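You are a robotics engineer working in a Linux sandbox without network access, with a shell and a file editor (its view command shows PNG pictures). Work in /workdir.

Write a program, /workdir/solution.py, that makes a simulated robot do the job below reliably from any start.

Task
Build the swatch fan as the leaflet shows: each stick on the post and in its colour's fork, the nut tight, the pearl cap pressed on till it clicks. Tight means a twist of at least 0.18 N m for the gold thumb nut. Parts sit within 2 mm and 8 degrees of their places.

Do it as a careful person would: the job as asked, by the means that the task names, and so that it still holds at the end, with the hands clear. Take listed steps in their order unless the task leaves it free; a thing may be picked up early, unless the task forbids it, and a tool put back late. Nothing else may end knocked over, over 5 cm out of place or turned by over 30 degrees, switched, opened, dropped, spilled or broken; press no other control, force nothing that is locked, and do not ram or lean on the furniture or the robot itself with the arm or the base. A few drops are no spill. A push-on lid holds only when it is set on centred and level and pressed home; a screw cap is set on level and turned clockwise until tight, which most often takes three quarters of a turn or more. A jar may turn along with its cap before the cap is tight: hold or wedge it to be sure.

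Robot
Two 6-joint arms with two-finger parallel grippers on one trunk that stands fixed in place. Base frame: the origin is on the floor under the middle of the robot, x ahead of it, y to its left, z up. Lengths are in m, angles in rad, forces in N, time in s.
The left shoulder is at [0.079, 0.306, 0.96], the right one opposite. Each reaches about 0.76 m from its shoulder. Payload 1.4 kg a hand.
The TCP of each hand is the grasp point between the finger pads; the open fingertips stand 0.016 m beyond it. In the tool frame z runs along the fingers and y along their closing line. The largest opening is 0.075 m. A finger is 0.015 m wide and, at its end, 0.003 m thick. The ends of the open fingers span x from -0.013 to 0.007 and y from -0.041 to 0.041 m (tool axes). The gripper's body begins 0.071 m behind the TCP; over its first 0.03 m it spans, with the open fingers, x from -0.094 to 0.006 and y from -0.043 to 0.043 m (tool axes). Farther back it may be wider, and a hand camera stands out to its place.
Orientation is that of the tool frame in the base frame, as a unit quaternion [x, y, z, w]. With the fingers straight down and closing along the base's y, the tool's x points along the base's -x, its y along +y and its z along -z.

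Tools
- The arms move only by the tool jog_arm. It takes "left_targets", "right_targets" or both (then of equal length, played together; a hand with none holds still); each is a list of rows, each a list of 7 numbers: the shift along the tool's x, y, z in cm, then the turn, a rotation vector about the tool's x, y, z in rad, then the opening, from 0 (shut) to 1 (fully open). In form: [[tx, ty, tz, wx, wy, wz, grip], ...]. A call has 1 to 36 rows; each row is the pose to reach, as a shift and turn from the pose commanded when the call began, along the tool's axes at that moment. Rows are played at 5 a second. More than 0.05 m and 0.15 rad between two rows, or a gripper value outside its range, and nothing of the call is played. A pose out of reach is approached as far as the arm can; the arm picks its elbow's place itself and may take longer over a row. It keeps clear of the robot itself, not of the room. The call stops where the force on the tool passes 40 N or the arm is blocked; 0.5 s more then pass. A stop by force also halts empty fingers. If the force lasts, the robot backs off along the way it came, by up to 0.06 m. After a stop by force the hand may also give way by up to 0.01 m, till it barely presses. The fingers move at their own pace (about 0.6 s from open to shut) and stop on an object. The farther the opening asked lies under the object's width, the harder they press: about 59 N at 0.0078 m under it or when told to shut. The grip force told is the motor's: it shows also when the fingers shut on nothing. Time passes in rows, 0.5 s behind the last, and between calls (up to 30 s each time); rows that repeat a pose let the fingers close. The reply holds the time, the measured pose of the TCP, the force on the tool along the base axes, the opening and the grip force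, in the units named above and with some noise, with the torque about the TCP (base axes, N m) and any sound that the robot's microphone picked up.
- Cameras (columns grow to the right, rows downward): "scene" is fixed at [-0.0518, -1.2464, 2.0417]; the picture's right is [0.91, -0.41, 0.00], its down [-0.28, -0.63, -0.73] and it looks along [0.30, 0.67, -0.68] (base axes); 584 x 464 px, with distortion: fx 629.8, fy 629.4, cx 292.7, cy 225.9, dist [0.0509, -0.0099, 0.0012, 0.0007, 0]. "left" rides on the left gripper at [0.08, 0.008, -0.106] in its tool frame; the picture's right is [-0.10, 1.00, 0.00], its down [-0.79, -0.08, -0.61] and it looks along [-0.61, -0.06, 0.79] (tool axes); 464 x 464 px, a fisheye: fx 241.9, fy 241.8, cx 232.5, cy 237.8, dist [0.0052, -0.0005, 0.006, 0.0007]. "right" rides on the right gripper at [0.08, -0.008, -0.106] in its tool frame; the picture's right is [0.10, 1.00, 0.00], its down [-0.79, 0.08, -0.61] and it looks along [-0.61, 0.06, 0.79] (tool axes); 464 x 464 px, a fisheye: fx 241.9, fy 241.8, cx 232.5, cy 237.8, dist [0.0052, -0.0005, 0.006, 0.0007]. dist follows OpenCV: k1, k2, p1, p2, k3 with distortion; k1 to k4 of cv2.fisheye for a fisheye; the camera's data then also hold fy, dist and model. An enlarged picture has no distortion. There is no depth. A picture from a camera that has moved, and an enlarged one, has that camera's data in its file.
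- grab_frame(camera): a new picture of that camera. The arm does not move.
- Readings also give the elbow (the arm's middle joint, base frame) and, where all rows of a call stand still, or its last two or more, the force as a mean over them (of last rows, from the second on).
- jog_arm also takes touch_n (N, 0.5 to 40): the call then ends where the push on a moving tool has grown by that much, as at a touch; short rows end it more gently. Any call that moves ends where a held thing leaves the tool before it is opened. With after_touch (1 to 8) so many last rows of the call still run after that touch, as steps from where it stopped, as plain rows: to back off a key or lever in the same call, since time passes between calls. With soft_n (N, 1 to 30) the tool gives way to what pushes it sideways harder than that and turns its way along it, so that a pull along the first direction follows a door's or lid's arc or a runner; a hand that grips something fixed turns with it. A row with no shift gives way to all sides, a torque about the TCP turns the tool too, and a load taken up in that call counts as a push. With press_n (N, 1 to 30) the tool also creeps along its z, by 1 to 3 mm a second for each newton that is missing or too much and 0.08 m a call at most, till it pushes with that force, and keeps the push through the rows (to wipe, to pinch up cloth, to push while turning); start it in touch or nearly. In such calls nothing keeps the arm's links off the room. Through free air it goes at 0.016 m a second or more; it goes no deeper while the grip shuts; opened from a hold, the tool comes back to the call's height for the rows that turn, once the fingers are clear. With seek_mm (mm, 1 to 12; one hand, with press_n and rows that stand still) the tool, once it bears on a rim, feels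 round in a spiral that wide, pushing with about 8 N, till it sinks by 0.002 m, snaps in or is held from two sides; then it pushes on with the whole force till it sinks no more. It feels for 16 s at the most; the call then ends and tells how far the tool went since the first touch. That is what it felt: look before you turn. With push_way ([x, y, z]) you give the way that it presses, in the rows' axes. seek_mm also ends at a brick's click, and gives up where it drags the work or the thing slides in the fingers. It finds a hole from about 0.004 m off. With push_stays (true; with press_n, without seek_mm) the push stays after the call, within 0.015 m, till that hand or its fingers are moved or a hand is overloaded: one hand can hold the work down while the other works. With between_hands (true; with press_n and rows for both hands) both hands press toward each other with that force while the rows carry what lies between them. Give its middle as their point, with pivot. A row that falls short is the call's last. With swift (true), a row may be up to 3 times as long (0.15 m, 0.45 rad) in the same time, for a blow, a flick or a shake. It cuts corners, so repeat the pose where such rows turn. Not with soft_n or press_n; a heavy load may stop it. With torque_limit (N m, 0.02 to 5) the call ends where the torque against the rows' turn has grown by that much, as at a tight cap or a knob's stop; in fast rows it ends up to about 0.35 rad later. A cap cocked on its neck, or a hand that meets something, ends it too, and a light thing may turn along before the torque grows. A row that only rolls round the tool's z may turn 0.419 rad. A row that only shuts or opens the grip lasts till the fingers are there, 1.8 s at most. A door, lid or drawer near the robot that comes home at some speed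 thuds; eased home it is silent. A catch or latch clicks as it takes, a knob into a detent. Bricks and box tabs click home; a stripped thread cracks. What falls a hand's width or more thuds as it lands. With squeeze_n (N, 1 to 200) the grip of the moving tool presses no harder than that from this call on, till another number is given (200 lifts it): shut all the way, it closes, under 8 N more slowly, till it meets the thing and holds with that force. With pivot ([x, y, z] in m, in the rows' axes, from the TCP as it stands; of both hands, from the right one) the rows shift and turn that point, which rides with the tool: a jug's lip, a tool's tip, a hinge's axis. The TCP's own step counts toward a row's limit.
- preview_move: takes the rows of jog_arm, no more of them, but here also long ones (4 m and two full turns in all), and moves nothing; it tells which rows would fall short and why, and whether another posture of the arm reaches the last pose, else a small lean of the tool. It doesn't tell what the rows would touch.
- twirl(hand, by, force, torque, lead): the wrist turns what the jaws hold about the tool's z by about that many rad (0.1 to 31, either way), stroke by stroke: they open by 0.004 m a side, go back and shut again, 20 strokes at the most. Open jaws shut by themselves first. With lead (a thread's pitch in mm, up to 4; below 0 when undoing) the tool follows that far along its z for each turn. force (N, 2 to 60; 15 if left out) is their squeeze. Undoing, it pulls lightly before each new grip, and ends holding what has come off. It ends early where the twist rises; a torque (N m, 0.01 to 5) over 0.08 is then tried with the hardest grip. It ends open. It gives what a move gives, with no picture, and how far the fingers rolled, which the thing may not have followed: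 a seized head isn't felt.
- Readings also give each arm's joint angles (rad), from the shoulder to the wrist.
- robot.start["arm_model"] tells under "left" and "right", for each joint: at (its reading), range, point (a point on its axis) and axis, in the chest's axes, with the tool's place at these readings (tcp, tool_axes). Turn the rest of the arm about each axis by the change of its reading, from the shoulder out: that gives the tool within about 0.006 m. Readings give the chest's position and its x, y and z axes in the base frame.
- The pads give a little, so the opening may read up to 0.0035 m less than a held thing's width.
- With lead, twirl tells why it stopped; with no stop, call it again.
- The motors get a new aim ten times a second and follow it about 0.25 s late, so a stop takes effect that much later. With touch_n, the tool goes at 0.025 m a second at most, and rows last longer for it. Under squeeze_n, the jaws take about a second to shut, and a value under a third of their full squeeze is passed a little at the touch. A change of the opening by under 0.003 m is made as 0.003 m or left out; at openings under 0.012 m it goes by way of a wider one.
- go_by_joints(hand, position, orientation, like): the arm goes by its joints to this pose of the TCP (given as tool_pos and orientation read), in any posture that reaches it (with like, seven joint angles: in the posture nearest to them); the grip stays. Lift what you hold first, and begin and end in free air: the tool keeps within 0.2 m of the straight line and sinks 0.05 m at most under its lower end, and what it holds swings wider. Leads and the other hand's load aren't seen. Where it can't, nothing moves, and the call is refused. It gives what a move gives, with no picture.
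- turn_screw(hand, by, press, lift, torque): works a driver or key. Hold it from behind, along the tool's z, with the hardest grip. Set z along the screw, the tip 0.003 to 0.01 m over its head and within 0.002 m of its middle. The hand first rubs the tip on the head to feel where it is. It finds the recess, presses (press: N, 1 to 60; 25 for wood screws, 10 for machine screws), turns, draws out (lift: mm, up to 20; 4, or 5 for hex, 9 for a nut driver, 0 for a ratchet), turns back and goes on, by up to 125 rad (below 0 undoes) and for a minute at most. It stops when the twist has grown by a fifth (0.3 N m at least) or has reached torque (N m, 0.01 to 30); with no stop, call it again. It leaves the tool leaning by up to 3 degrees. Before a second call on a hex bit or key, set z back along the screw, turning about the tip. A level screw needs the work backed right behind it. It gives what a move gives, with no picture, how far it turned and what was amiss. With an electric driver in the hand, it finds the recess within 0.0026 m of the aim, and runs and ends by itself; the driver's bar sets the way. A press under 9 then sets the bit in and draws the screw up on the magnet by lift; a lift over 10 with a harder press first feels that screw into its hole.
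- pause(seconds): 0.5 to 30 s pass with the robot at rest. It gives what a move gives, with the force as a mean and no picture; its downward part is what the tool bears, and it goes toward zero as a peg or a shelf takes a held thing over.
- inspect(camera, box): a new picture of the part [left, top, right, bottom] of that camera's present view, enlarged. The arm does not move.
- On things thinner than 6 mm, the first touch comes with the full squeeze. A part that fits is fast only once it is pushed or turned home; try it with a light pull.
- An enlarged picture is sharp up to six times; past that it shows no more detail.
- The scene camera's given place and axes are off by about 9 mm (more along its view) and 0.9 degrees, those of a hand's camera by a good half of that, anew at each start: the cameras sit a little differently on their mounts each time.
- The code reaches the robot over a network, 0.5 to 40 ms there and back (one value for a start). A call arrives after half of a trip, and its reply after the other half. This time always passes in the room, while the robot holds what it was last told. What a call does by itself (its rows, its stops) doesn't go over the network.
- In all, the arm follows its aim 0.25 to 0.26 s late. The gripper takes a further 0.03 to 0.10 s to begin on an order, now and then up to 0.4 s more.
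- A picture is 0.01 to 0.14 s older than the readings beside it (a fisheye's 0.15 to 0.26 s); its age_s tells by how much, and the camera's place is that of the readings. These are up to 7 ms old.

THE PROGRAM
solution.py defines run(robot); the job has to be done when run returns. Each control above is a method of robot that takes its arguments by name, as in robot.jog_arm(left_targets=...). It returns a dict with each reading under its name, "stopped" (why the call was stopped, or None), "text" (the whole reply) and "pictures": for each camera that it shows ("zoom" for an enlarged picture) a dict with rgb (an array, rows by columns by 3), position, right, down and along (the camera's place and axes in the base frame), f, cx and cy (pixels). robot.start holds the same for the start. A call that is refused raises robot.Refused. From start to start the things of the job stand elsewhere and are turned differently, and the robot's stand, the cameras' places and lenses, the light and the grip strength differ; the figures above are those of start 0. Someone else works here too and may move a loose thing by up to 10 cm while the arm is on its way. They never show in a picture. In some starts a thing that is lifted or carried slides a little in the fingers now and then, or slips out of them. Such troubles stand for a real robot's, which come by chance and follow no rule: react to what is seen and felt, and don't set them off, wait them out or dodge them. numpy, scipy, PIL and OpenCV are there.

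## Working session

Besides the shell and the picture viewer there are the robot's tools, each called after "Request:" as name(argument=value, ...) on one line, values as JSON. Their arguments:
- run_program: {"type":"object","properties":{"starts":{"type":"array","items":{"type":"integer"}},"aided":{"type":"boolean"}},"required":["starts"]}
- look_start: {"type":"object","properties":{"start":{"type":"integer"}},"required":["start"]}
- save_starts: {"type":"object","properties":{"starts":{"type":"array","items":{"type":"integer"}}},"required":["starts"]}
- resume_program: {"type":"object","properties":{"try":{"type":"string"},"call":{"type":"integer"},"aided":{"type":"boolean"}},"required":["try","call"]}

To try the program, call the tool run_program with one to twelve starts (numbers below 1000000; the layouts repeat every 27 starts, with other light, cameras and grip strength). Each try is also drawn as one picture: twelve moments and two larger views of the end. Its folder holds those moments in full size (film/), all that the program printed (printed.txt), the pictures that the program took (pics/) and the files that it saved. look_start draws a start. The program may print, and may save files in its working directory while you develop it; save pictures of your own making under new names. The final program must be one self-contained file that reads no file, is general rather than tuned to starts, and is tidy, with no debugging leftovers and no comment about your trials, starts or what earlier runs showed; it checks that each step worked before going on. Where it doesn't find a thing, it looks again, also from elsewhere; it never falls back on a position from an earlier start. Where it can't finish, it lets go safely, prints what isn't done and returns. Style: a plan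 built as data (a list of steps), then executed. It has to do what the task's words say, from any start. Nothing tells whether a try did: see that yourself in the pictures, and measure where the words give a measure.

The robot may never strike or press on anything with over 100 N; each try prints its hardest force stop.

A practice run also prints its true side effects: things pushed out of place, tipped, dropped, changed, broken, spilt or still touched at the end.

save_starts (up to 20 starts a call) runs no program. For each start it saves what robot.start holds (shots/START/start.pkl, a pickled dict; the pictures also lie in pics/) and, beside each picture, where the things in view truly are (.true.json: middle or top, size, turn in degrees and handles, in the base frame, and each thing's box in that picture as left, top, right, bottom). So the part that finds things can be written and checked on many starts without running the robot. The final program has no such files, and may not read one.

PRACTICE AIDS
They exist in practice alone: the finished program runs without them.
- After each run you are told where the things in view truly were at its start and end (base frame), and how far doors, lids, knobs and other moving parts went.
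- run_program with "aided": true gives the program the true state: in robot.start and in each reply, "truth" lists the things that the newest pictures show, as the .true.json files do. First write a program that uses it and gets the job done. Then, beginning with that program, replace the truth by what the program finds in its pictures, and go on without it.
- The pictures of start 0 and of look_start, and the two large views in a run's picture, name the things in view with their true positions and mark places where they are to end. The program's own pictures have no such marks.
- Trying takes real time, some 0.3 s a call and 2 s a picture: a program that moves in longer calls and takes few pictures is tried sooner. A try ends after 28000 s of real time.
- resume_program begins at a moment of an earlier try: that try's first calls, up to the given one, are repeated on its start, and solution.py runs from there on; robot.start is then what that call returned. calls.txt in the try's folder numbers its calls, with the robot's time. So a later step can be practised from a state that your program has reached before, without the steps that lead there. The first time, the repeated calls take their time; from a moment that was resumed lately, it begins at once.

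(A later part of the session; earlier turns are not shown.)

```bash
cd /workdir; sed -n 215,432p src/60_job.py
```

```text
    def stick_options(self, number):
        """The arms and pitches with which this stick can be picked up, and the room that they leave."""
        options = []
        for arm in self.arms:
            grips = self.sticks[number] @ stick_grip(PITCHES)
            room = np.minimum(arm.room(grips), arm.room(raised(grips, 55 * MM)) + 0.03)
            options += [(arm, pitch, left) for pitch, left in zip(PITCHES, room) if left > 0.04]
        return options

    @staticmethod
    def laying_room(arm, number, grip, stands):
        grips = stands @ seat(number) @ grip
        return np.minimum(arm.room(grips), arm.room(raised(grips, (68 - 2 * number) * MM)) + 0.03)

    def best_option(self, number, stands):
        """For each pose of the stand: the merit of the best way to lay this stick, and that way."""
        options = self.stick_options(number)
        if not options:
            raise Trouble(f"the {NAMES[number]} stick is out of reach")
        merits = np.array([np.minimum(self.laying_room(arm, number, stick_grip(pitch), stands), 0.3)
                           + min(room, 0.15) - 0.15 - 0.15 * (pitch - PITCHES[0]) for arm, pitch, room in options])
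        return merits.max(0), [options[i][:2] for i in merits.argmax(0)]

    def face_stand(self, numbers):
        """Slides and turns the stand so that the arms reach the forks of these sticks."""
        numbers = [number for number in numbers if number >= self.laid]
        for number in numbers:
            if number not in self.sticks:
                self.seek_stick(number)
        place = self.free_place(self.arms)
        if norm(place - self.stand[:2, 3]) < 20 * MM:
            place = self.stand[:2, 3]
        turns = span(175, 7) * DEG
        stands = turn("z", yaw_of(self.stand) + turns, (*place, TABLE))
        merits = np.minimum.accumulate([self.best_option(number, stands)[0] for number in numbers])
        merit = next((row for row in merits[::-1] if row.max() > 0.03), merits[0])
        merit = ndimage.minimum_filter1d(merit, 3, mode="wrap") + merit - 0.02 * np.abs(turns)
        note('face', place, round(yaw_of(stands[merit.argmax()]) / DEG), merits[:, merit.argmax()])
        self.move_stand(stands[merit.argmax()])

    def move_stand(self, goal):
        """Takes the stand by its post and slides it to the goal."""
        for _ in range(7):
            way = gap(self.stand, goal)
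            note('stand off', way[:2] * 1e3, round(way[5] / DEG))
            if norm(way[:2]) < 12 * MM and abs(way[5]) < 6 * DEG:
                return
            height = TABLE + COLLAR_TOP + STICK_THICK * self.laid + 5 * MM
            tries = grid(span(110, 10) * DEG, np.arange(0, 36, 7) * DEG, np.linspace(0, 1, 7))
            best = None
            for arm in self.arms:
                yaw, pitch, part = arm.chain.bearing(self.stand[:3, 3]) + tries[:, 0], tries[:, 1], tries[:, 2]
                lift = np.outer(TIP * np.cos(pitch) + 7 * MM * np.sin(pitch), [0, 0, 1])
                ends = [downward(np.r_[self.stand[:2, 3] + t * way[:2], height] + lift, yaw + t * part * way[5], pitch)
                        for t in (0, 0.5, 1)]
                room = np.min([arm.room(pose) for pose in ends + [raised(ends[i], 65 * MM) for i in (0, 2)]], 0)
                roll = arm.solve(ends[2])[0][:, 5] - arm.solve(ends[0])[0][:, 5]
                merit = part * abs(way[5]) + np.minimum(room, 0.2) - 0.3 * pitch
                merit[(room < 0.04) | (np.abs(roll) > part * abs(way[5]) + 1)] = -np.inf
                if best is None or merit.max() > best[0]:
                    best = merit.max(), arm, ends[0][merit.argmax()], ends[2][merit.argmax()], part[merit.argmax()]
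            merit, arm, start, end, part = best
            if not np.isfinite(merit):
                raise Trouble("the stand is out of reach")
            self.use(arm).travel(raised(start, 65 * MM), 50 * MM)
            view = arm.look()
            fit = fit_stand(view, self.stand, self.laid, 12)
            if not is_stand(fit, self.laid) or norm(gap(self.stand, fit.pose)[:2]) > 12 * MM:
                self.look_at_stand(arm)
                continue
            start[:3, 3] += gap(self.stand, fit.pose)[:3]
            self.saw_stand(view, fit)
            arm.settle(start)
            arm.grip(0)
            if arm.width > 2 * MM:
                self.carry_stand(arm, end[:3, 3] - start[:3, 3], part * way[5])
            arm.grip(45 * MM)
            self.look_at_stand(arm)
        raise Trouble("the stand does not go where it should")

    def carry_stand(self, arm, way, angle):
        """Lifts the stand just clear of the table, shifts and turns it, and sets it down."""
        start, unloaded = arm.pose, arm.aimed
        way = np.r_[way[:2], 0]
        try:
            arm.insist(start[:3, 3] + (0, 0, 7 * MM))
            note('lift', gap(start, arm.aimed)[:3] * 1e3, gap(start, arm.pose)[:3] * 1e3)
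            count = int(max(norm(way) / 0.012, abs(angle) / 0.1)) + 1
            parts = np.arange(1, count + 1) / count
            path = arm.follow(turn("z", parts * angle, arm.aimed[:3, 3] + np.outer(parts, way)) @ frame(unloaded[:3, :3]))
            arm.go(path + path[-1:])
            arm.insist(start[:3, 3] + way + (0, 0, 6 * MM))
        finally:
            moved = gap(start, arm.pose)
            self.stand = turn("z", yaw_of(self.stand) + moved[5], self.stand[:3, 3] + (*moved[:2], 0))
            arm.move(frame(arm.aimed[:3, :3], unloaded[:3, 3] + (*moved[:2], 0)), step=4 * MM)

    # ------------------------------------------------------------ the sticks

    def pick_stick(self, number):
        """Picks the stick up; returns the arm that holds it and its pose in the hand."""
        if number not in self.sticks:
            self.seek_stick(number)
        for _ in range(5):
            merit, option = self.best_option(number, self.stand[None])
            if merit[0] < 0:
                self.face_stand(range(number, 5 if number < 5 else 10))
                continue
            (arm, pitch), known = option[0], self.sticks[number]
            self.use(arm).travel(raised(known @ stick_grip(pitch), 45 * MM), 32 * MM)
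            view = arm.look()
            fit = fit_stick(view, number, known, 8, (3, 1))
            note('hover', number, arm.side, round(pitch / DEG), round(fit.support, 2), untwist(inv(known) @ fit.pose) * [1e3, 1e3, 1e3, 57, 57, 57], 'z', fit.pose[2, 3])
            if not (is_stick(fit) and has_colour(view, number, fit.pose)):
                self.seek_stick(number, [view])
                continue
            self.sticks[number] = fit.pose
            if abs(fit.pose[2, 3] - ON_RAILS) < 7 * MM and tilt_of(fit.pose) < 2.5 * DEG:
                self.calibration.add(view, fit, len(self.calibration.sightings), ON_RAILS)
            for _ in range(3):
                arm.settle(fit.pose @ stick_grip(pitch))
                view = arm.look()
                fit = fit_stick(view, number, fit.pose, 3, (1, 0.5))
                off = carry(inv(fit.pose), view.tool[:3, 3]) - stick_grip(pitch)[:3, 3]
                note('  at grip', round(fit.support, 2), off * 1e3, 'z', fit.pose[2, 3])
                if not is_stick(fit) or (np.abs(off) < np.array([2.5, 2, 1.5]) * MM).all():
                    break
            if not is_stick(fit):
                arm.rise()
                continue
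            arm.grip(0)
            if abs(arm.width - STICK_WIDE + MM) < 3 * MM:
                self.load = Load(arm, arm.aimed, 32 * MM)
                del self.sticks[number]
                arm.move(raised(arm.aimed, 15 * MM), step=6 * MM)
                return arm, inv(view.tool) @ fit.pose
            note('  width', arm.width)
            arm.grip(32 * MM)
            arm.rise()
        raise Trouble(f"the {NAMES[number]} stick could not be picked up")

    def see_both(self, arm, number, held, reach):
        """One picture of the held stick and the stand.  Returns the stick's pose in the hand and from its seat."""
        if arm.width < 6 * MM:
            raise Trouble(f"the {NAMES[number]} stick slipped out of the fingers")
        view = arm.look()
        stick = fit_stick(view, number, view.tool @ held, min(reach, 6), (1.5, 1.5), self.stand)
        if not is_stick(stick, 20):
            stick = fit_stick(view, number, view.tool @ held, 16, (6, 8), self.stand)
        stand = fit_stand(view, self.stand, self.laid, reach, stick.pose)
        if not is_stand(stand, self.laid):
            stand = find_stand(view, self.laid, (1.5, 0.3), [self.stand[:2, 3]], stick.pose)
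        note('    see', round(stick.support, 2), stick.count, stand and round(stand.support, 2), stand and stand.count, 'hand', untwist(inv(view.tool @ held) @ stick.pose) * [1e3, 1e3, 1e3, 57, 57, 57], 'stand', stand and untwist(inv(self.stand) @ stand.pose) * [1e3, 1e3, 1e3, 57, 57, 57])
        if not is_stick(stick, 20):
            raise Trouble(f"the {NAMES[number]} stick is not seen in the hand")
        if not stand or (not reach and norm(gap(self.stand, stand.pose)[:3]) > 8 * MM):
            raise Trouble("the stand is not where it was")
        self.stand = stand.pose
        slide = untwist(inv(view.tool @ held) @ stick.pose)
        if norm(slide[:3]) < 2 * MM and abs(slide[4]) < 2 * DEG:
            slide[2:5] = 0
        slide[3] = 0
        return held @ twist(slide), inv(stand.pose @ seat(number)) @ view.tool @ held @ twist(slide)

    def lay_stick(self, number):
        """Threads the stick on the post and lowers it into its fork, looking before each narrow place."""
        arm, held = self.pick_stick(number)
        under = COLLAR_TOP + STICK_THICK * number

        def tool(height):
            return self.stand @ raised(seat(number), height) @ inv(held)

        for _ in range(3):
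            arm.travel(tool(PIN_TOP + 14 * MM - under))
            held, lying = self.see_both(arm, number, held, 8)
            if norm(lying[:2, 3]) < 15 * MM:
                break
        stages = [(PIN_TOP + 4 * MM - under, 1.8 * MM), (max(SLEEVE_TOP - under, PRONG) + 3 * MM, 0.8 * MM)]
        if stages[-1][0] > PRONG + 12 * MM:
            stages.append((stages[-1][0] - 9 * MM, 3 * MM))
        if stages[-1][0] > PRONG + 5 * MM:
            stages.append((PRONG + 2.5 * MM, 1.0 * MM))
        stages.append((-1.5 * MM, 2 * MM))
        stage = tries = 0
        for _ in range(24):
            height, tolerance = stages[stage]
            (arm.settle if height > 0 else arm.ease)(tool(height), step=6 * MM)
            held, lying = self.see_both(arm, number, held, 0)
            ring, fork = carry(lying, STICK_BEARS) - STICK_BEARS - (0, 0, max(height, 0))
            note('  stage', round(height * 1e3, 1), 'ring', ring * 1e3, 'fork', fork * 1e3, 'F', arm.reply[arm.side + '_ft_force'])
            tries += 1
            if stage > 1 and max(ring[2], fork[2]) > 3.8 * MM:
                stage, tries = stage - 1, 0
            elif tries > 2 or max(norm(ring[:2]), abs(fork[1])) < tolerance:
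                stage, tries = stage + 1, 0
                if stage == len(stages):
                    break
        else:
            raise Trouble(f"the {NAMES[number]} stick does not go down into its fork")
        arm.move(tool(0.5 * MM), 17 * MM)
        self.load = None
        arm.move(raised(arm.aimed, 20 * MM), step=8 * MM)
        self.check_stick(arm, number)

    def check_stick(self, arm, number):
        view = arm.look()
        stand = fit_stand(view, self.stand, self.laid, 4, self.stand @ seat(number))
        stick = fit_stick(view, number, stand.pose @ seat(number), 3, (1.5, 1.5), stand.pose)
        off = carry(inv(stand.pose @ seat(number)) @ stick.pose, STICK_BEARS) - STICK_BEARS
        note('laid', number, round(stick.support, 2), round(stand.support, 2), off.ravel() * 1e3, 't', arm.reply['time'])
        if not is_stand(stand, self.laid) or stick.support < 0.4:
            raise Trouble(f"the {NAMES[number]} stick is not seen on the stand")
        if (np.abs(off) > np.array([3, 2.5, 3.5]) * MM).any():
            self.sticks[number] = stick.pose
            raise Trouble(f"the {NAMES[number]} stick does not lie in its fork")
        self.saw_stand(view, stand)
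        self.calibration.solve(2)
        self.laid += 1
```

```bash
cd /workdir; cat src/70_hub.py
```

```text
    # ------------------------------------------------------------ cover, nut and cap: finding and fetching

    def take_stock(self):
        """Notes what lies on the table now that the sticks are gone."""
        views = [self.survey(self.use(arm), number) for arm, number in zip(self.arms[:1] + 3 * self.arms[1:], (0, 1, 3, 0))]
        self.seek_stand((2, 0.5), views[1:])
        self.obstacles = clutter(views, self.stand, self.front, self.laid)

    def seek_part(self, part):
        """Looks for a part all over the table."""
        area = Area((self.front, WORK_X[1]), WORK_Y, 2 * MM)
        for number, side in ((0, 1), (3, 1), (2, 1), (1, 1), (4, 1), (0, 0), (1, 0), (3, 0), (4, 0), (2, 0)):
            arm = self.use(self.arms[side])
            view = self.survey(arm, number)
            for place, score in round_spots(view, part, area, 5):
                if score > 0.3:
                    zoom = arm.look(place, 80 * MM)
                    fit, = find_part([zoom], part, [place], 5)
                    note('  spot', part.name, place * 1e3, score, quality(zoom, part, fit), is_part(zoom, part, fit))
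                    if is_part(zoom, part, fit):
                        self.parts[part] = zoom.at_height(fit.pose[:3, 3], (place[2] + fit.pose[2, 3]) / 2)
                        return
        raise Trouble(f"the {part.name} is nowhere to be seen")

    def measure(self, part):
        """How a part lies, from two close views.  Returns its pose and the views."""
        for _ in range(3):
            if part not in self.parts:
                self.seek_part(part)
            place = self.parts.pop(part)
            arm = self.use(min(self.arms, key=lambda arm: norm(place[:2] - arm.chain.points[0, :2])))
            tries = grid(span(75, 15), [10, 20, 30, 40], [0.2, 0.24, 0.29, 0.35])
            poses = watching(arm, place, arm.chain.bearing(place) + tries[:, 0] * DEG, tries[:, 1] * DEG, tries[:, 2])
            fine = (arm.room(poses) > 0.08) & (poses[:, 2, 3] > TRAVEL)
            if not fine.any():
                raise Trouble(f"the {part.name} is out of reach")
            poses, cost = poses[fine], 3 * tries[fine, 2] + np.abs(tries[fine, 1] - 25) / 100
            sights = unit((poses @ arm.mount)[:, :3, 3] - place)
            merits = np.minimum(norm(sights[:, None] - sights), 0.85) - cost[:, None] - cost
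            views = []
            for index in np.unravel_index(merits.argmax(), merits.shape):
                arm.travel(poses[index], FULL_OPENING)
                views.append(arm.look(place, 90 * MM))
            fits = find_part(views, part, [place, place], 10)
            pose = sighted_from(views, fits)
            note('  measured', part.name, pose[:3, 3] * 1e3, 'tilt', [round(tilt_of(f.pose) / DEG) for f in fits], [round(quality(v, part, f), 2) for v, f in zip(views, fits)])
            if any(is_part(view, part, fit) for view, fit in zip(views, fits)):
                self.parts[part] = pose[:3, 3]
                if min(quality(view, part, fit) for view, fit in zip(views, fits)) > 0.35:
                    return pose, views
        raise Trouble(f"it cannot be made out how the {part.name} lies")

    def headroom(self, poses):
        """How far the gripper's body and the camera stay above what is on the table."""
        points = carry(poses, HAND)
        things = cKDTree(np.vstack([self.obstacles, [[9, 9]]])).query(points[..., :2])[0]
        post = norm(points[..., :2] - self.stand[:2, 3])
        ground = np.select([post < 25 * MM, post < 135 * MM, things < 12 * MM], [PIN_TOP, 46 * MM, 21 * MM], 0)
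        return (points[..., 2] - TABLE - ground).min(-1)

    def best_grip(self, part, pose, views, failed):
        """The arm and the tool's pose with which to take a part, so that it can be stood up if need be."""
        axis = pose[:3, 2]
        yaws = span(175, 7) * DEG
        if tilt_of(pose) < UPRIGHT:
            axis = np.array([0, 0, 1.0])
        elif norm(axis[:2]) > 0.2:
            yaws = np.arctan2(axis[1], axis[0]) + np.add.outer([0, np.pi], span(10, 10) * DEG).ravel()
        cost = 3 * footing(views, part, pose, yaws) + sum(np.exp(-(np.sin(yaws - yaw) / 0.4) ** 2) for yaw in failed)
        tries = grid(np.arange(len(yaws)), TILTS)
        yaw, pitch, cost = yaws[tries[:, 0].astype(int)], tries[:, 1], cost[tries[:, 0].astype(int)]
        grips = part_grip(part, pose, yaw, pitch)
        tilts = np.arccos(np.clip((axis @ grips[:, :3, :3]) @ downward((0, 0, 0), 0, TILTS)[:, 2, :3].T, -1, 1))
        cost += (tilts / 0.8 + (TILTS / 2) ** 2).min(1) + (pitch / 2) ** 2 + 0.4 * (np.abs(pitch) > DEG)
        cost += 30 * np.maximum(12 * MM - self.headroom(grips), 0)
        options = []
        for arm in self.arms:
            room = np.minimum(arm.room(grips), arm.room(raised(grips, 55 * MM)) + 0.03)
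            costs = np.where((room > 0.04) & (self.headroom(grips) > -3 * MM), cost - np.minimum(room, 0.25), np.inf)
            options.append((costs.min() + 0.2 * (arm.side == "left"), arm, costs.argmin()))
        least, arm, best = min(options, key=lambda option: option[0])
        note('  grip', arm.side, 'yaw', round(yaw[best] / DEG), 'pitch', round(pitch[best] / DEG), 'cost', least, 'footing', footing(views, part, pose, yaw[best:best + 1]), 'headroom', self.headroom(grips[best]))
        if not np.isfinite(least):
            raise Trouble(f"the {part.name} is out of reach")
        return arm, yaw[best], pitch[best]

    def take_part(self, arm, part, pose, yaw, pitch):
        """Grips and lifts the part.  Returns its pose in the hand, or None."""
        opening = 2 * part.radius + 9 * MM
        self.use(arm).travel(raised(part_grip(part, pose, yaw, pitch), 30 * MM), opening)
        for done in range(4):
            view = arm.look(pose[:3, 3], 65 * MM)
            fit = fit_part(view, part, pose, 4 if done else 7, (1.5, 4))
            if not is_part(view, part, fit, 0.45):
                note('  not seen', quality(view, part, fit))
                return None
            pose = frame(pose[:3, :3], view.at_height(fit.pose[:3, 3], pose[2, 3]))
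            off = gap(view.tool, part_grip(part, pose, yaw, pitch))[:3]
            note('  at part', quality(view, part, fit), off * 1e3, 'depth', (fit.pose[2, 3] - pose[2, 3]) * 1e3)
            if norm(off) < 1.6 * MM or done == 3:
                break
            (arm.settle if off[2] < -10 * MM or off[2] > -2 * MM else arm.ease)(part_grip(part, pose, yaw, pitch))
        if norm(off) > 3 * MM:
            return None
        arm.grip(0)
        note('  width', arm.width)
        if not part.fills(arm.width):
            arm.grip(opening)
            return None
        self.load = Load(arm, arm.aimed, opening)
        del self.parts[part]
        held = inv(view.tool) @ pose
        held[1, 3] = 0
        arm.move(raised(arm.aimed, 25 * MM), step=8 * MM)
        return held

    def see_held(self, arm, part, held):
        """The part's pose in the hand, which may have changed."""
        if not part.fills(arm.width):
            raise Trouble(f"the {part.name} slipped out of the fingers")
        view = arm.look(carry(arm.pose, held[:3, 3]), 60 * MM)
        fit = fit_part(view, part, view.tool @ held, 4, (1.5, 5))
        if not is_part(view, part, fit, 0.7):
            other, = find_part([view], part, [carry(view.tool, held[:3, 3])], 7)
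            fit = max(fit, other, key=partial(merit, view, part))
        seen = inv(view.tool) @ fit.pose
        note('    held', quality(view, part, fit), seen[:3, 3] * 1e3, seen[:3, 2], 'was', held[:3, 3] * 1e3)
        if not is_part(view, part, fit, 0.45):
            raise Trouble(f"the {part.name} is not seen in the hand")
        sight = unit(seen[:3, 3] - arm.camera_on_tool()[:3, 3])
        slide = seen[:3, 3] - held[:3, 3]
        across = slide - sight * (slide @ sight)
        turned = norm(seen[:3, 2] - held[:3, 2]) > 4.5 * DEG
        return frame((seen if turned else held)[:3, :3], held[:3, 3] + (across if norm(across) < 1.5 * MM else slide))

    def stand_up(self, arm, part, held):
        """Sets the held part down on the bare table, as upright as the hand can turn it."""
        places = grid(np.arange(self.front + 0.04, 0.5, 0.01), arm.sign * np.arange(0.04, 0.43, 0.01))
        free = cKDTree(np.vstack([self.obstacles, [[9, 9]]])).query(places)[0]
        free = np.min([free, norm(places - self.stand[:2, 3]) - 0.14, places[:, 0] - self.front], 0)
        away = norm(places - arm.chain.points[0, :2])
        places = places[np.argsort(np.abs(away - 0.36) - 6 * np.minimum(free, 0.055))[:12]]
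        tries = grid(np.arange(len(places)), span(60, 20) * DEG, TILTS)
        places, pitch = places[tries[:, 0].astype(int)], tries[:, 2]
        poses = downward((0, 0, 0), arm.chain.bearing(places) + tries[:, 1], pitch)
        poses[:, :2, 3] = places - (poses @ held)[:, :2, 3]
        poses[:, 2, 3] = TABLE - carry(poses, np.vstack([carry(held, part.hull[::5]), FINGERTIP]))[..., 2].min(1)
        tilts = np.arccos(np.clip((poses @ held)[:, 2, 2], -1, 1))
        room = np.minimum(arm.room(poses), arm.room(raised(poses, 55 * MM)) + 0.03)
        cost = tilts / 0.8 + (pitch / 2) ** 2 + 0.1 * np.abs(tries[:, 1]) + 0.005 * tries[:, 0] - np.minimum(room, 0.2)
        cost += 30 * np.maximum(12 * MM - self.headroom(poses), 0) + 100 * (room < 0.04)
        best = poses[cost.argmin()]
        note('  stand up at', best[:3, 3] * 1e3, 'pitch', round(pitch[cost.argmin()] / DEG), 'tilt', tilts[cost.argmin()] / DEG, 'cost', cost.min(), 'headroom', self.headroom(best))
        self.load = self.load._replace(place=best)
        self.parts[part] = (best @ held)[:3, 3]
        self.put_back()

    def fetch(self, part):
        """Gets the part into a hand, both upright.  Returns the arm and the part's pose in the hand."""
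        failed = []
        for _ in range(9):
            pose, views = self.measure(part)
            if part is COVER and pose[2, 2] < 0:
                pose = pose @ turn("x", np.pi)
            if tilt_of(pose) < UPRIGHT:
                pose = shift(*pose[:3, 3])
            arm, yaw, pitch = self.best_grip(part, pose, views, failed)
            ready = tilt_of(pose) < UPRIGHT and abs(pitch) < DEG
            if ready and self.bring_post(arm):
                continue
            held = self.take_part(arm, part, pose, yaw, pitch)
            if held is None:
                failed.append(yaw)
                arm.rise()
                continue
            held = self.see_held(arm, part, held)
            if ready and held[2, 2] < -np.cos(UPRIGHT):
                return arm, held
            self.stand_up(arm, part, held)
            failed = []
        raise Trouble(f"the {part.name} could not be picked up")

    # ------------------------------------------------------------ cover, nut and cap: fitting

    def post(self, height):
        return np.r_[self.stand[:2, 3], self.stand[2, 3] + height]

    def bring_post(self, arm):
        """Slides the stand nearer if this arm's upright hand has little play over the post.  Tells if it did."""
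        if len(arm.yaws(self.post(PIN_TOP))) > 15:
            return False
        place = self.free_place([arm])
        if norm(place - self.stand[:2, 3]) > 12 * MM:
            self.move_stand(turn("z", yaw_of(self.stand), (*place, TABLE)))
            return True
        if len(arm.yaws(self.post(PIN_TOP))) < 2:
            raise Trouble("the post is out of reach")
        return False

    def see_stand(self, arm, reach=5):
        """Finds the stand in this arm's view.  Returns how far it is from where it was."""
        view = arm.look()
        fit = fit_stand(view, self.stand, self.laid, reach)
        if not is_stand(fit, self.laid):
            fit = find_stand(view, self.laid, (1.5, 0.3), [self.stand[:2, 3]])
        if not fit:
            raise Trouble("the stand is not where it was")
        moved, self.stand = norm(gap(self.stand, fit.pose)[:2]), fit.pose
        note('    stand', round(fit.support, 2), self.stand[:3, 3] * 1e3, yaw_of(self.stand) / DEG)
        return moved

    def height_on_post(self, arm, part):
        """The height of the part's foot over the table if it is on the post, else None."""
        yaws = arm.yaws(self.post(PIN_TOP))
        yaw = yaws[len(yaws) // 2] if len(yaws) else arm.chain.bearing(self.post(0))
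        for _ in range(2):
            self.use(arm).travel(watching(arm, self.post(60 * MM), yaw, 25 * DEG, 0.19), FULL_OPENING)
            if self.see_stand(arm, 8) < 15 * MM:
                break
        view = arm.look(self.post(65 * MM), 75 * MM)
        pose = shift(*self.post(60 * MM + part.height / 2))
        pose = search(view, part.model, pose, nudges(span(1, 1), span(19, 0.5)), 0.6 * MM)[0]
        fit = refine([view], part.model, pose, spread(1, 2, 1, 1), 1.2 * MM)
        toward = unit((view.eye - pose[:3, 3])[:2])
        beyond = (fit.pose[:2, 3] - self.stand[:2, 3]) @ toward / ((view.eye - fit.pose[:3, 3])[:2] @ toward)
        height = (fit.pose[:3, 3] - beyond * (view.eye - fit.pose[:3, 3]))[2] - self.stand[2, 3] - part.height / 2
        note('  on post', part.name, quality(view, part, fit), 'height', height * 1e3, (fit.pose[:3, 3] - self.post(part.height / 2)) * 1e3, tilt_of(fit.pose) / DEG)
        return height if is_part(view, part, fit, 0.5) else None

    def over_post(self, held, yaw, height, part, aside=(0, 0, 0)):
        """The tool's pose that holds the part upright over the post, its foot at that height."""
        lean = np.arctan2(held[0, 2], -held[2, 2])
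        return downward(self.post(height + part.height / 2) + aside, yaw, lean) @ shift(*-held[:3, 3])

    def foot(self, arm, part, held):
        """Where the held part's underside is, from the foot of the post."""
        return carry(arm.pose, held[:3, 3]) - self.post(part.height / 2)

    def thread_on(self, part):
        """Fetches the part and feels it onto the pin.  Returns the arm, the part's pose in the hand and the yaw."""
        arm, held = self.fetch(part)
        for _ in range(3):
            yaws = arm.yaws(self.post(PIN_TOP))
            if not len(yaws):
                raise Trouble("the post is out of reach")
            yaw = yaws[len(yaws) * 3 // 4] if part is NUT else yaws[len(yaws) // 2]
            arm.travel(self.over_post(held, yaw, PIN_TOP + 16 * MM, part))
            held = self.see_held(arm, part, held)
            if self.see_stand(arm, 8) < 15 * MM:
                break
        for count in range(8):
            aside = 4.5 * MM * heading(yaw + np.pi / 2) * (count % 4 == 0)
            arm.settle(self.over_post(held, yaw, PIN_TOP + 6 * MM, part, aside), step=6 * MM)
            if self.see_stand(arm, 0) > 5 * MM:
                raise Trouble("the stand is not where it was")
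            held = self.see_held(arm, part, held)
            if held[2, 2] > -np.cos(12 * DEG):
                raise Trouble(f"the {part.name} has turned in the fingers")
            if aside.any():
                arm.ease(self.over_post(held, yaw, PIN_TOP - 8 * MM, part, aside))
                over = np.clip(self.foot(arm, part, held)[2] - PIN_TOP, -4 * MM, 4 * MM)
                note('  touch', self.foot(arm, part, held) * 1e3)
                sight = unit(held[:3, 3] - arm.camera_on_tool()[:3, 3])
                held = shift(*sight / sight[2] * over) @ held
            elif self.feel(arm, part, held, yaw, count - 1):
                if self.see_stand(arm, 0) > 5 * MM:
                    raise Trouble("the stand is not where it was")
                self.load = None
                return arm, held, yaw
        raise Trouble(f"the {part.name} does not go onto the pin")

    def feel(self, arm, part, held, yaw, tries):
        """Rubs the part lightly on the pin's top, wider with each try.  Tells if it sank onto the pin."""
        lead = np.zeros(3)
        for count in range(5):
            wanted = 0.35 * MM * np.sqrt(count * (1 + tries)) * heading(2.4 * (5 * tries + count))
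            arm.ease(self.over_post(held, yaw, PIN_TOP - 7 * MM, part, wanted + lead))
            foot = self.foot(arm, part, held)
            note('  feel', tries, count, wanted * 1e3, foot * 1e3, arm.reply[arm.side + '_ft_force'])
            if foot[2] < PIN_TOP - 2.5 * MM:
                return True
            lead = np.clip(lead + 0.8 * (wanted - foot) * [1, 1, 0], -3 * MM, 3 * MM)
        return False

    def release(self, arm, opening):
        """Takes all push off what is held, and opens the fingers."""
        if norm(gap(arm.pose, arm.aimed)[:3]) > 5 * MM:
            arm.go(arm.line(arm.pose, 8 * MM))
        arm.grip(opening)

    def fit_cover(self):
        arm = self.arms[1]
        if not self.again or self.height_on_post(arm, COVER) is None:
            arm, held, yaw = self.thread_on(COVER)
            arm.ease(self.over_post(held, yaw, SLEEVE_TOP, COVER))
            self.release(arm, 45 * MM)
        height = self.height_on_post(arm, COVER)
        if height is None or abs(height - SLEEVE_TOP) > 3 * MM:
            raise Trouble("the hub cover does not lie on the sticks")

    def start_nut(self):
        """Lowers the nut to the thread and turns it in under a light push."""
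        arm = self.arms[1]
        if not self.again or self.height_on_post(arm, NUT) is None:
            arm, held, yaw = self.thread_on(NUT)
            arm.ease(self.over_post(held, yaw, THREAD_TOP - 7 * MM, NUT))
            note('  nut at', self.foot(arm, NUT, held) * 1e3)
            yaws = np.r_[np.arange(yaw, arm.yaws(self.post(PIN_TOP))[0], -0.12), arm.yaws(self.post(PIN_TOP))[0]]
            arm.play(arm.follow(self.over_post(held, yaws, THREAD_TOP - 7 * MM, NUT)), torque_limit=0.15)
            self.release(arm, 42 * MM)
        height = self.height_on_post(arm, NUT)
        if height is None or height > THREAD_TOP + 3 * MM:
            raise Trouble("the thumb nut is not on its thread")

    def tighten_nut(self):
        """Runs the nut down stroke by stroke, until it takes the twist that is asked for."""
        arm = max(self.arms[::-1], key=lambda arm: len(arm.yaws(self.post(PIN_TOP))))
        self.bring_post(arm)
        if self.height_on_post(arm, NUT) is None:
            raise Trouble("the thumb nut is not seen on the post")
        yaws = arm.yaws(self.post(PIN_TOP))
        if len(yaws) < 6:
            raise Trouble("the hand has no room to turn the nut")
        height = THREAD_TOP + 2.5 * MM + TIP
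        arm.travel(downward(self.post(height + 30 * MM), yaws[-1]), 42 * MM)
        if self.see_stand(arm) > 6 * MM:
            raise Trouble("the stand is not where it was")
        arm.settle(downward(self.post(height), yaws[-1]))
        stroke = np.linspace(yaws[-1], yaws[0], int((yaws[-1] - yaws[0]) / 0.14) + 2)
        idle = [0.05]
        for count in range(int(70 / (yaws[-1] - yaws[0]))):
            arm.grip(0)
            if not NUT.fills(arm.width):
                raise Trouble("the fingers missed the thumb nut")
            push = 6 * MM if count < 2 else MM
            stopped = arm.play(arm.follow(downward(self.post(height - push), stroke)), torque_limit=0.12)
            note('  stroke', count, bool(stopped), (arm.pose[:3, 3] - self.post(height)) * 1e3, arm.twist, arm.reply['time'])
            if not stopped:
                idle.append(arm.twist)
            tight = stopped and self.wring(arm, height, stroke, np.clip(np.median(idle), 0.02, 0.12))
            self.release(arm, 42 * MM)
            if tight:
                break
            back = np.linspace(self.yaw_on(arm, stroke), stroke[0], 15)[1:]
            if arm.play(arm.follow(downward(self.post(height), np.r_[back, back[-1], back[-1]])), swift=True):
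                raise Trouble("the hand was stopped at the nut")
        else:
            raise Trouble("the thumb nut does not come tight")
        height = self.height_on_post(arm, NUT)
        if height is None or height > SLEEVE_TOP + COVER.height + 2 * MM:
            raise Trouble("the thumb nut has not come down on the cover")

    @staticmethod
    def yaw_on(arm, stroke):
        """The yaw that the upright hand is aimed at, counted as in the stroke."""
        return stroke.mean() + wrap(yaw_of(arm.aimed) + np.pi - stroke.mean())

    def wring(self, arm, height, stroke, friction):
        """Turns the gripped nut on in small steps, bearing down so that the stand stays.  Tells if it got tight."""
        yaw, twists = self.yaw_on(arm, stroke), [0, 0]
        while yaw > stroke[-1] and (len(twists) < 10 or np.median(twists[-5:]) > 0.05):
            yaw -= 0.05 if min(twists[-2:]) < 0.5 * TIGHT else 0.025
            push = min(10 + 2 * len(twists), 40) * MM
            arm.move(downward(self.post(height - push), yaw), step=6 * MM)
            twists.append(arm.twist - friction)
            note('    wring', yaw / DEG, (arm.aim - arm.bias - arm.joints)[5] / DEG, arm.twist, arm.reply[arm.side + '_ft_force'], (arm.pose[:3, 3] - self.post(height)) * 1e3)
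            if min(twists[-3:]) > TIGHT:
                return True
        return False

    def clicked(self):
        return any(word in arm.heard for arm in self.arms for word in ("click", "snap"))

    def fit_cap(self):
        """Presses the cap on, a little harder at a time, until it is heard to click."""
        arm = self.arms[1]
        height = self.height_on_post(arm, CAP) if self.again else None
        if height is None:
            for each in self.arms:
                each.heard = ""
            arm, held, yaw = self.thread_on(CAP)
        else:
            yaws = arm.yaws(self.post(PIN_TOP))
            yaw, held = yaws[len(yaws) // 2], turn("y", np.pi, (0, 0, TIP - CAP.bite + MM))
            arm.travel(self.over_post(held, yaw, height + 25 * MM, CAP), 30 * MM)
            arm.settle(self.over_post(held, yaw, height, CAP))
            arm.grip(0)
        for depth in np.arange(20, 125, 12) * MM:
            home = self.clicked()
            arm.move(self.over_post(held, yaw, PIN_TOP - depth, CAP), step=5 * MM)
            note('  press', depth * 1e3, self.foot(arm, CAP, held) * 1e3, arm.reply[arm.side + '_ft_force'], arm.heard)
            if home or arm.force[2] > 32:
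                break
        self.release(arm, 30 * MM)
        height = self.height_on_post(arm, CAP)
        if not self.clicked() or height is None or height > CAP_SEAT + 1.5 * MM:
            raise Trouble("the pearl cap has not clicked home")

    # ------------------------------------------------------------ when something goes wrong

    def put_back(self):
        """Lays down what a hand holds."""
        arm, place, opening = self.load
        if arm.width > 4 * MM:
            arm.travel(raised(place, 20 * MM))
            arm.ease(place)
        self.load = None
        arm.grip(opening)
        arm.move(raised(arm.aimed, 20 * MM), step=8 * MM)

    def let_go(self):
        """Leaves both hands empty and up in the air."""
        if self.load:
            try:
                self.put_back()
            except (Trouble, self.robot.Refused):
                self.load = None
        for arm in self.arms:
            if not arm.parked:
                if not arm.opening:
                    self.release(arm, arm.width + 12 * MM)
                arm.rise()
```

```bash
cd /workdir; cat src/80_plan.py src/90_dev.py; cat dev/lib.py; cat dev/rec.py; cat dev/c1.py dev/c2.py dev/c3.py; cat tools/build.sh tools/ed.py
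```

```text
# ---------------------------------------------------------------- the plan

def plan(job):
    """The steps: a name, what to call, and its arguments."""
    return [
        ("find the fingertips", job.learn_hands),
        ("calibrate the arms", job.calibrate),
        ("find the sticks", job.find_sticks),
        ("bring the stand within reach", job.face_stand, range(5)),
        *[(f"lay the {NAMES[number]} stick", job.lay_stick, number) for number in range(5)],
        ("turn the stand", job.face_stand, range(5, 10)),
        *[(f"lay the {NAMES[number]} stick", job.lay_stick, number) for number in range(5, 10)],
        ("look over the table", job.take_stock),
        ("put on the hub cover", job.fit_cover),
        ("put on the thumb nut", job.start_nut),
        ("tighten the thumb nut", job.tighten_nut),
        ("press on the pearl cap", job.fit_cap),
    ]


def attempt(job, step, arguments, tries=4):
    """Does a step, and does it again if it fails.  Returns the last trouble, or None."""
    for count in range(tries):
        job.again = count > 0
        try:
            if job.again:
                job.let_go()
                if job.front is not None:
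                    job.look_at_stand(job.arms[count % 2])
            step(*arguments)
            return None
        except (Trouble, job.robot.Refused) as trouble:
            last = trouble
            note('TROUBLE', trouble)
    return last


def run(robot):
    job = Job(robot)
    steps = plan(job)
    for index, (name, step, *arguments) in enumerate(steps):
        trouble = attempt(job, step, arguments)
        if trouble:
            print(f"Stopped because {trouble}. Not done: {'; '.join(left[0] for left in steps[index:])}.")
            break
        note('DONE', name, job)
    for last_step in (job.let_go, *(arm.park for arm in job.arms)):
        try:
            last_step()
        except (Trouble, robot.Refused) as trouble:
            print(f"The hands may not be clear: {trouble}.")


# ---- dev tail
import pickle, traceback, glob, io, os, time as _time
np.set_printoptions(precision=2, suppress=True, linewidth=220)
_OUT = open('out.txt', 'w'); _LOG = []; _STATE = {}
class _P(pickle.Pickler):
    def persistent_id(s, o):
        if isinstance(o, type) and globals().get(o.__name__) is o and o.__module__ == Job.__module__: return o.__name__
        if isinstance(o, _Rec): return '_robot'
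        if isinstance(o, Part): return next(k for k in ('COVER', 'NUT', 'CAP') if globals()[k] is o)
class _U(pickle.Unpickler):
    def persistent_load(s, n): return _STATE['robot'] if n == '_robot' else globals()[n]
def note(*a):
    n = sum(1 for e in _LOG if e[2].get('pictures'))
    if isinstance(a[0], str) and a[0] == 'TROUBLE': print(*a)
    if isinstance(a[0], str) and a[0] == 'DONE':
        job = a[2]; a = a[:2]
        last = _LOG[-1][2]
        with open(f'snap_{len(_LOG) - 1 + _STATE.get("base", 0):04d}.pkl', 'wb') as f:
            _P(f).dump((job, a[1], _STATE['robot'].start, len(_LOG) - 1 + _STATE.get('base', 0), _STATE.get('reading')))
    _OUT.write(f'[{len(_LOG) - 1}/{n - 1}] ' + ' '.join(('%.4g' % x if isinstance(x, float) else str(x)) for x in a) + '\n'); _OUT.flush()
class _Rec:
    def __init__(s, robot): s._r = robot; s.start = robot.start; s.Refused = robot.Refused; _LOG.append(('start', {}, robot.start))
    def __getattr__(s, name):
        def call(**kw):
            try: r = getattr(s._r, name)(**kw)
            except s.Refused as e:
                note('REFUSED', name, e); _LOG.append((name, kw, {'refused': str(e)})); raise
            _LOG.append((name, kw, r))
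            x = [l for l in r.get('text', '').split('\n') if not l.startswith(('left_', 'right_', 'chest', 'time:')) and 'joints allow' not in l and l.strip()]
            if name not in ('grab_frame', 'inspect') and (x or r.get('stopped')): note('   >>', name, r.get('stopped') or '', ' | '.join(x)[:500])
            return r
        return call
_run, _Job, _plan = run, Job, plan
def run(robot):
    global plan
    rec = _STATE['robot'] = _Rec(robot); t0 = _time.time()
    try:
        if os.path.exists('/workdir/dev/resume.txt') and robot.start.get('time', 1) > 0.5:
            job, done, start, base, _ = _U(open(open('/workdir/dev/resume.txt').read().strip(), 'rb')).load()
            rec.start = start; _STATE['base'] = base; _STATE['resumed'] = job
            fresh = Job(rec)
            for k, v in fresh.__dict__.items(): job.__dict__.setdefault(k, v)
            for a, b in zip(job.arms, fresh.arms):
                for k, v in b.__dict__.items(): a.__dict__.setdefault(k, v)
            def plan(j):
                j.__dict__ = job.__dict__
                steps = _plan(j)
                return steps[[s[0] for s in steps].index(done) + 1:]
        if os.path.exists('/workdir/dev/hook.py'): exec(open('/workdir/dev/hook.py').read(), globals())
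        _run(rec)
    except Exception:
        note(traceback.format_exc()); print(traceback.format_exc()[-300:])
    finally:
        note('END real', _time.time() - t0, 'cpu', _time.process_time())
        pickle.dump(_LOG, open('log.pkl', 'wb'))
import glob,pickle,json,sys,time,os
exec(compile(''.join(open(f).read() for f in sorted(glob.glob('/workdir/src/[1-8]*.py'))),'all','exec'))
np.set_printoptions(precision=3,suppress=True,linewidth=200)
class Fake:
    def __init__(s,start): s.start=start
def overlay(view,model,pose,scale=2,masked=True,im=None,col=(0,255,0)):
    if im is None: im=cv2.resize(np.clip(view.image,0,255).astype(np.uint8),None,fx=scale,fy=scale,interpolation=cv2.INTER_CUBIC)
    E=visible_edges(view,model,pose,masked)
    for p in view.pixels(carry(pose,E[:,:3])): cv2.circle(im,tuple(np.round(((p+.5)*scale-.5)*8).astype(int)),6,col,-1,cv2.LINE_AA,3)
    return im
def show(ims,cols=3,name='/workdir/m.png'):
    h=max(i.shape[0] for i in ims); w=max(i.shape[1] for i in ims); ims=[np.pad(i,((0,h-i.shape[0]),(0,w-i.shape[1]),(0,0))) for i in ims]
    while len(ims)%cols: ims.append(0*ims[0])
    cv2.imwrite(name,np.vstack([np.hstack(ims[i:i+cols]) for i in range(0,len(ims),cols)])[:,:,::-1])
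def label(im,t): cv2.putText(im,str(t),(3,14),0,.5,(255,255,0),1,cv2.LINE_AA); return im
def note(*a): print(*a)
class Done(BaseException): pass
class Replay:
    """Answers calls from a recorded run, in order; raises Done at the given call or where the calls differ."""
    class Refused(Exception): pass
    def __init__(s,run,until=10**9):
        s.log=pickle.load(open(f'/workdir/runs/{run}/log.pkl','rb')); s.start=s.log[0][2]; s.i=0; s.until=until
    def __getattr__(s,name):
        def call(**kw):
            s.i+=1
            if s.i>s.until or s.i>=len(s.log) or s.log[s.i][0]!=name: raise Done(f'{s.i} {name}')
            if 'refused' in s.log[s.i][2]: raise s.Refused(s.log[s.i][2]['refused'])
            return s.log[s.i][2]
        return call
def replay(name,until=10**9,quiet=True,own=True):
    """Runs the run's own solution.py on its log; returns its namespace and the frames' locals at the stop."""
    src=open(f'/workdir/runs/{name}/solution.py').read().split('# ---- dev tail')[0]; ns={'note':(lambda *a:None) if quiet else print,'__name__':'sol'}
    if own: exec(compile(src,'sol','exec'),ns)
    else: ns=globals(); ns['note']=(lambda *a:None) if quiet else print
    try: ns['run'](Replay(name,until))
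    except BaseException as e:
        tb=e.__traceback__; loc={}
        if not isinstance(e,Done): import traceback; traceback.print_exc()
        while tb: loc[tb.tb_frame.f_code.co_name]=dict(tb.tb_frame.f_locals); tb=tb.tb_next
        return ns,loc
    return ns,{}
class _Un(pickle.Unpickler):
    def persistent_load(s,n): return None if n=='_robot' else globals()[n]
    def find_class(s,m,n): return globals()[n] if n in ('Sighting','Load','Fit') else super().find_class(m,n)
def snap(path): return _Un(open(glob.glob('/workdir/runs/'+path)[0],'rb')).load()[0]
def views_of(run,arm):
    """All pictures of that arm in a run, as Views under the arm's calibration: {picture number: (view, truth)}"""
    out={}; n=-1
    for name,kw,r in pickle.load(open(f'/workdir/runs/{run}/log.pkl','rb')):
        if arm.side+'_tool_pos' in r: arm.take(r)
        if r.get('pictures'):
            n+=1
            if kw.get('camera')==arm.side: out[n]=(View(list(r['pictures'].values())[0],arm),{t['name']:t for t in r.get('truth',[])})
    return out
class Run:
    def __init__(s,name):
        s.name=name; s.log=pickle.load(open(f'/workdir/runs/{name}/log.pkl','rb')); s.rec=pickle.load(open(f'/workdir/runs/{name}/rec.pkl','rb')); s.arms={k:Arm(Fake(s.log[0][2]),k) for k in('left','right')}
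        s.picno={}; n=-1
        for i,e in enumerate(s.log):
            if e[2].get('pictures'): n+=1; s.picno[i]=n
    def un(s,x):
        import copy
        if isinstance(x,dict) and 'view' in x:
            a=copy.copy(s.arms[x['side']]); i=x['view']; j=i
            while x['side']+'_tool_pos' not in s.log[j][2] or (j>0 and s.log[j][0] in('grab_frame','inspect')): j-=1
            while j>0 and s.log[j][0]=='jog_arm' and x['side']+'_targets' not in s.log[j][1]: j-=1
            a.take(s.log[j][2]); a.errors,a.mount,a.gain=x['errors'],x['mount'],x['gain']
            v=View(list(s.log[i][2]['pictures'].values())[0],a); v.truth={t['name']:t for t in s.log[i][2].get('truth',[])}; v.tag=f'{s.name[9:]}:{s.picno[i]}'; return v
        if isinstance(x,dict) and 'part' in x: return globals()[x['part']]
        if isinstance(x,dict) and 'fit' in x: return Fit(*x['fit'])
        if isinstance(x,list): return [s.un(y) for y in x]
        return x
    def calls(s,fn,caller=None):
        for e in s.rec:
            if e['fn']==fn and (caller is None or e['caller'] in caller.split()): yield e
def runs(pat='024'): return [d.split('/')[-2] for d in sorted(glob.glob(f'/workdir/runs/{pat}*/rec.pkl'))]
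def pmap(f,xs):
    import multiprocessing as mp
    cv2.setNumThreads(1)
    with mp.Pool(2) as p: return p.map(f,xs,1)
MD=np.array([1e3,1e3,1e3,57.3,57.3,57.3])
"""rec.py RUN...: replays a run with its own code and records the vision calls."""
from lib import *
import copy
def record(name):
    src=open(f'/workdir/runs/{name}/solution.py').read().split('# ---- dev tail')[0]; ns={'note':lambda *a:None,'__name__':'sol'}
    exec(compile(src,'sol','exec'),ns); R=Replay(name); out=[]; depth=[0]
    init=ns['View'].__init__
    def vinit(s,p,a): init(s,p,a); s.call=R.i
    ns['View'].__init__=vinit
    def pack(x):
        if isinstance(x,ns['View']): a=x.arm; return {'view':x.call,'side':a.side,'errors':a.errors.copy(),'mount':a.mount.copy(),'gain':a.gain.copy()}
        if isinstance(x,ns['Part']): return {'part':[k for k in('COVER','NUT','CAP') if ns[k] is x][0]}
        if isinstance(x,ns['Fit']): return {'fit':tuple(x)}
        if isinstance(x,(list,tuple)): return [pack(y) for y in x]
        if isinstance(x,np.ndarray): return x.copy()
        return x if isinstance(x,(int,float,str,type(None),np.floating,np.bool_,np.integer)) else None
    def wrapf(k):
        f=ns[k]
        def g(*a,**kw):
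            fr=sys._getframe(1); e=None
            if not depth[0]:
                e=dict(fn=k,caller=fr.f_code.co_name,caller2=fr.f_back.f_code.co_name,args=pack(a),kw=kw,loc={q:pack(v) for q,v in fr.f_locals.items() if q in('held','number','reach','done','count')})
                j=fr.f_locals.get('self')
                if j is not None: e.update(stand=pack(j.stand),laid=j.laid)
            depth[0]+=1
            try: r=f(*a,**kw)
            finally: depth[0]-=1
            if e: e['res']=pack(r); out.append(e)
            return r
        ns[k]=g
    for k in('fit_stand','fit_stick','find_stand','find_stick','fit_part','find_part','round_spots','footing','clutter','quality'): wrapf(k)
    try: ns['run'](R)
    except Done as e: print('stopped at',e)
    pickle.dump(out,open(f'/workdir/runs/{name}/rec.pkl','wb')); print(name,len(out),R.i,len(R.log))
for n in sys.argv[1:]: record(n)
from lib import *
def work(name):
    R=Run(name); out=[]
    items=[]
    for e in R.calls('fit_stick','pick_stick'):
        items.append((R.un(e['args'][0]),R.un(e['res']),'close'))
    for e in R.calls('find_stick','find_sticks'):
        if e['res']: items.append((*R.un(e['res']),'far'))
    for v,f,kind in items:
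        if f.support<.7: continue
        mid=carry(f.pose,STICK_MIDDLE); T=R.log[0][2]['truth']+list(v.truth.values())
        c=[(norm(np.array(t['centre'])-mid),t['name'].split()[0]) for t in T if 'swatch stick' in t['name']]
        d,nm=min(c)
        if d>0.02 and kind=='close': continue
        def med(xs,ys):
            p=carry(f.pose,grid(xs,ys,[0])*MM); p=p[v.sees(p)]
            return np.median(sample(v.image,v.pixels(p)),0) if len(p)>2 else np.full(3,np.nan)
        out.append((name[9:],v.arm.side,kind,nm,med(np.arange(34,60,2),[-1,0,1]),med(np.arange(13,27,2),[-1,0,1]),v.tag,d))
    return out
if __name__=='__main__':
    D=sum(pmap(work,runs()),[]); pickle.dump(D,open('c1.pkl','wb'))
    for nm in NAMES:
        for kind in('close','far'):
            S=np.array([np.log(d[4]+12)-np.log(d[5]+12) for d in D if d[3]==nm and d[2]==kind]); S=S[np.isfinite(S).all(1)]
            F=np.c_[S[:,0]-S[:,1],S[:,2]-S[:,1],S.mean(1)]
            print(nm,kind,len(S),'R-G,B-G,light',np.percentile(F,0,0).round(2),np.median(F,0).round(2),np.percentile(F,100,0).round(2))
from lib import *
def share(v,pose,laid,held):
    return search(v,stand_model(laid,None if held is None else inv(pose)@held,True),pose,np.zeros((1,6)),2*MM,most=250)[1]
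def work(name):
    R=Run(name); out=[]; rng=np.random.default_rng(1)
    for k,e in enumerate(R.calls('fit_stand')):
        a=R.un(e['args']); v,pose,laid,reach=a[:4]; held=a[4] if len(a)>4 else None; f=R.un(e['res'])
        out.append(('pos',v.tag,e['caller'],laid,f.support,f.count,share(v,f.pose,laid,held),norm(gap(pose,f.pose)[:2])))
        if k%2==0 and f.support>.65:
            d=rng.choice([0.006,0.012,0.02,0.03,0.06]); off=turn('z',rng.choice([0,0,22,-22,10,40])*DEG,d*heading(rng.uniform(0,7)))
            if rng.random()<.2: off=turn('z',rng.choice([22,-22,10,44])*DEG)
            g=fit_stand(v,f.pose@off,laid,reach,held,**e['kw'])
            er=untwist(inv(f.pose)@g.pose)
            if norm(er[:2])>2.5*MM or abs(er[5])>2*DEG: out.append(('neg',v.tag,e['caller'],laid,g.support,g.count,share(v,g.pose,laid,held),er*MD))
    return out
if __name__=='__main__':
    D=sum(pmap(work,runs()),[]); pickle.dump(D,open('c2.pkl','wb'))
    for kind in('pos','neg'):
        for lo,hi in((0,0),(1,4),(5,9),(10,10)):
            A=np.array([d[4:7] for d in D if d[0]==kind and lo<=d[3]<=hi])
            print(kind,lo,hi,len(A),'sup',np.percentile(A[:,0],[0,1,5,50,95,99,100]).round(2),'share',np.percentile(A[:,2],[0,1,5,50,95,99,100]).round(2),'n',np.percentile(A[:,1],[0,1,50,100]))
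    for d in sorted([d for d in D if d[0]=='pos'],key=lambda d:d[4]+d[6])[:25]: print(d[1:4],np.round(d[4:],3))
    for d in sorted([d for d in D if d[0]=='neg'],key=lambda d:-d[4]-d[6])[:15]: print(d[1:4],np.round(d[4:7],2),d[7].round(1))
from lib import *
for name in('024_start30','024_start40'):
    R=Run(name)
    for e in R.calls('find_stand','calibrate'):
        v=R.un(e['args'][0])
        if v.arm.side!='right' or int(v.tag.split(':')[1])>18: continue
        t=v.truth['swatch fan stand']; print(v.tag,e['res'] is not None,'true',t['centre'],t['yaw'],'guesses',np.round(stand_guesses(v),3).tolist(),v.arm.gain)
        for place in stand_guesses(v)[:1]+[t['centre'][:2]]:
            offsets = nudges(span(12, 4), span(15, 12), np.arange(0, 360, 4))
            pose,sc = search(v, stand_model(0, coarse=True), shift(*place, TABLE), offsets, 3 * MM)
            f=fit_stand(v,pose,0,10,None,(15,3)); print('    ',round(sc,2),pose[:3,3],round(yaw_of(pose)/DEG),'->',round(f.support,2),f.count,f.pose[:3,3],round(yaw_of(f.pose)/DEG),round(tilt_of(f.pose)/DEG,1))
#!/bin/bash
cd /workdir
if [ "$1" = final ]; then cat src/[1-8]*.py | grep -v '^ *note(' > solution.py; else cat src/[1-9]*.py > solution.py; fi
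python3 -m py_compile solution.py && wc -l solution.py
def sub(p,pairs):
    p='/workdir/src/'+p; s=open(p).read()
    for a,b in pairs:
        if isinstance(a,tuple): i=s.index(a[0]); j=s.index(a[1],i) if a[1] else len(s); s=s[:i]+b+s[j:]
        else:
            assert a in s,(p,a); s=s.replace(a,b)
    open(p,'w').write(s)
```

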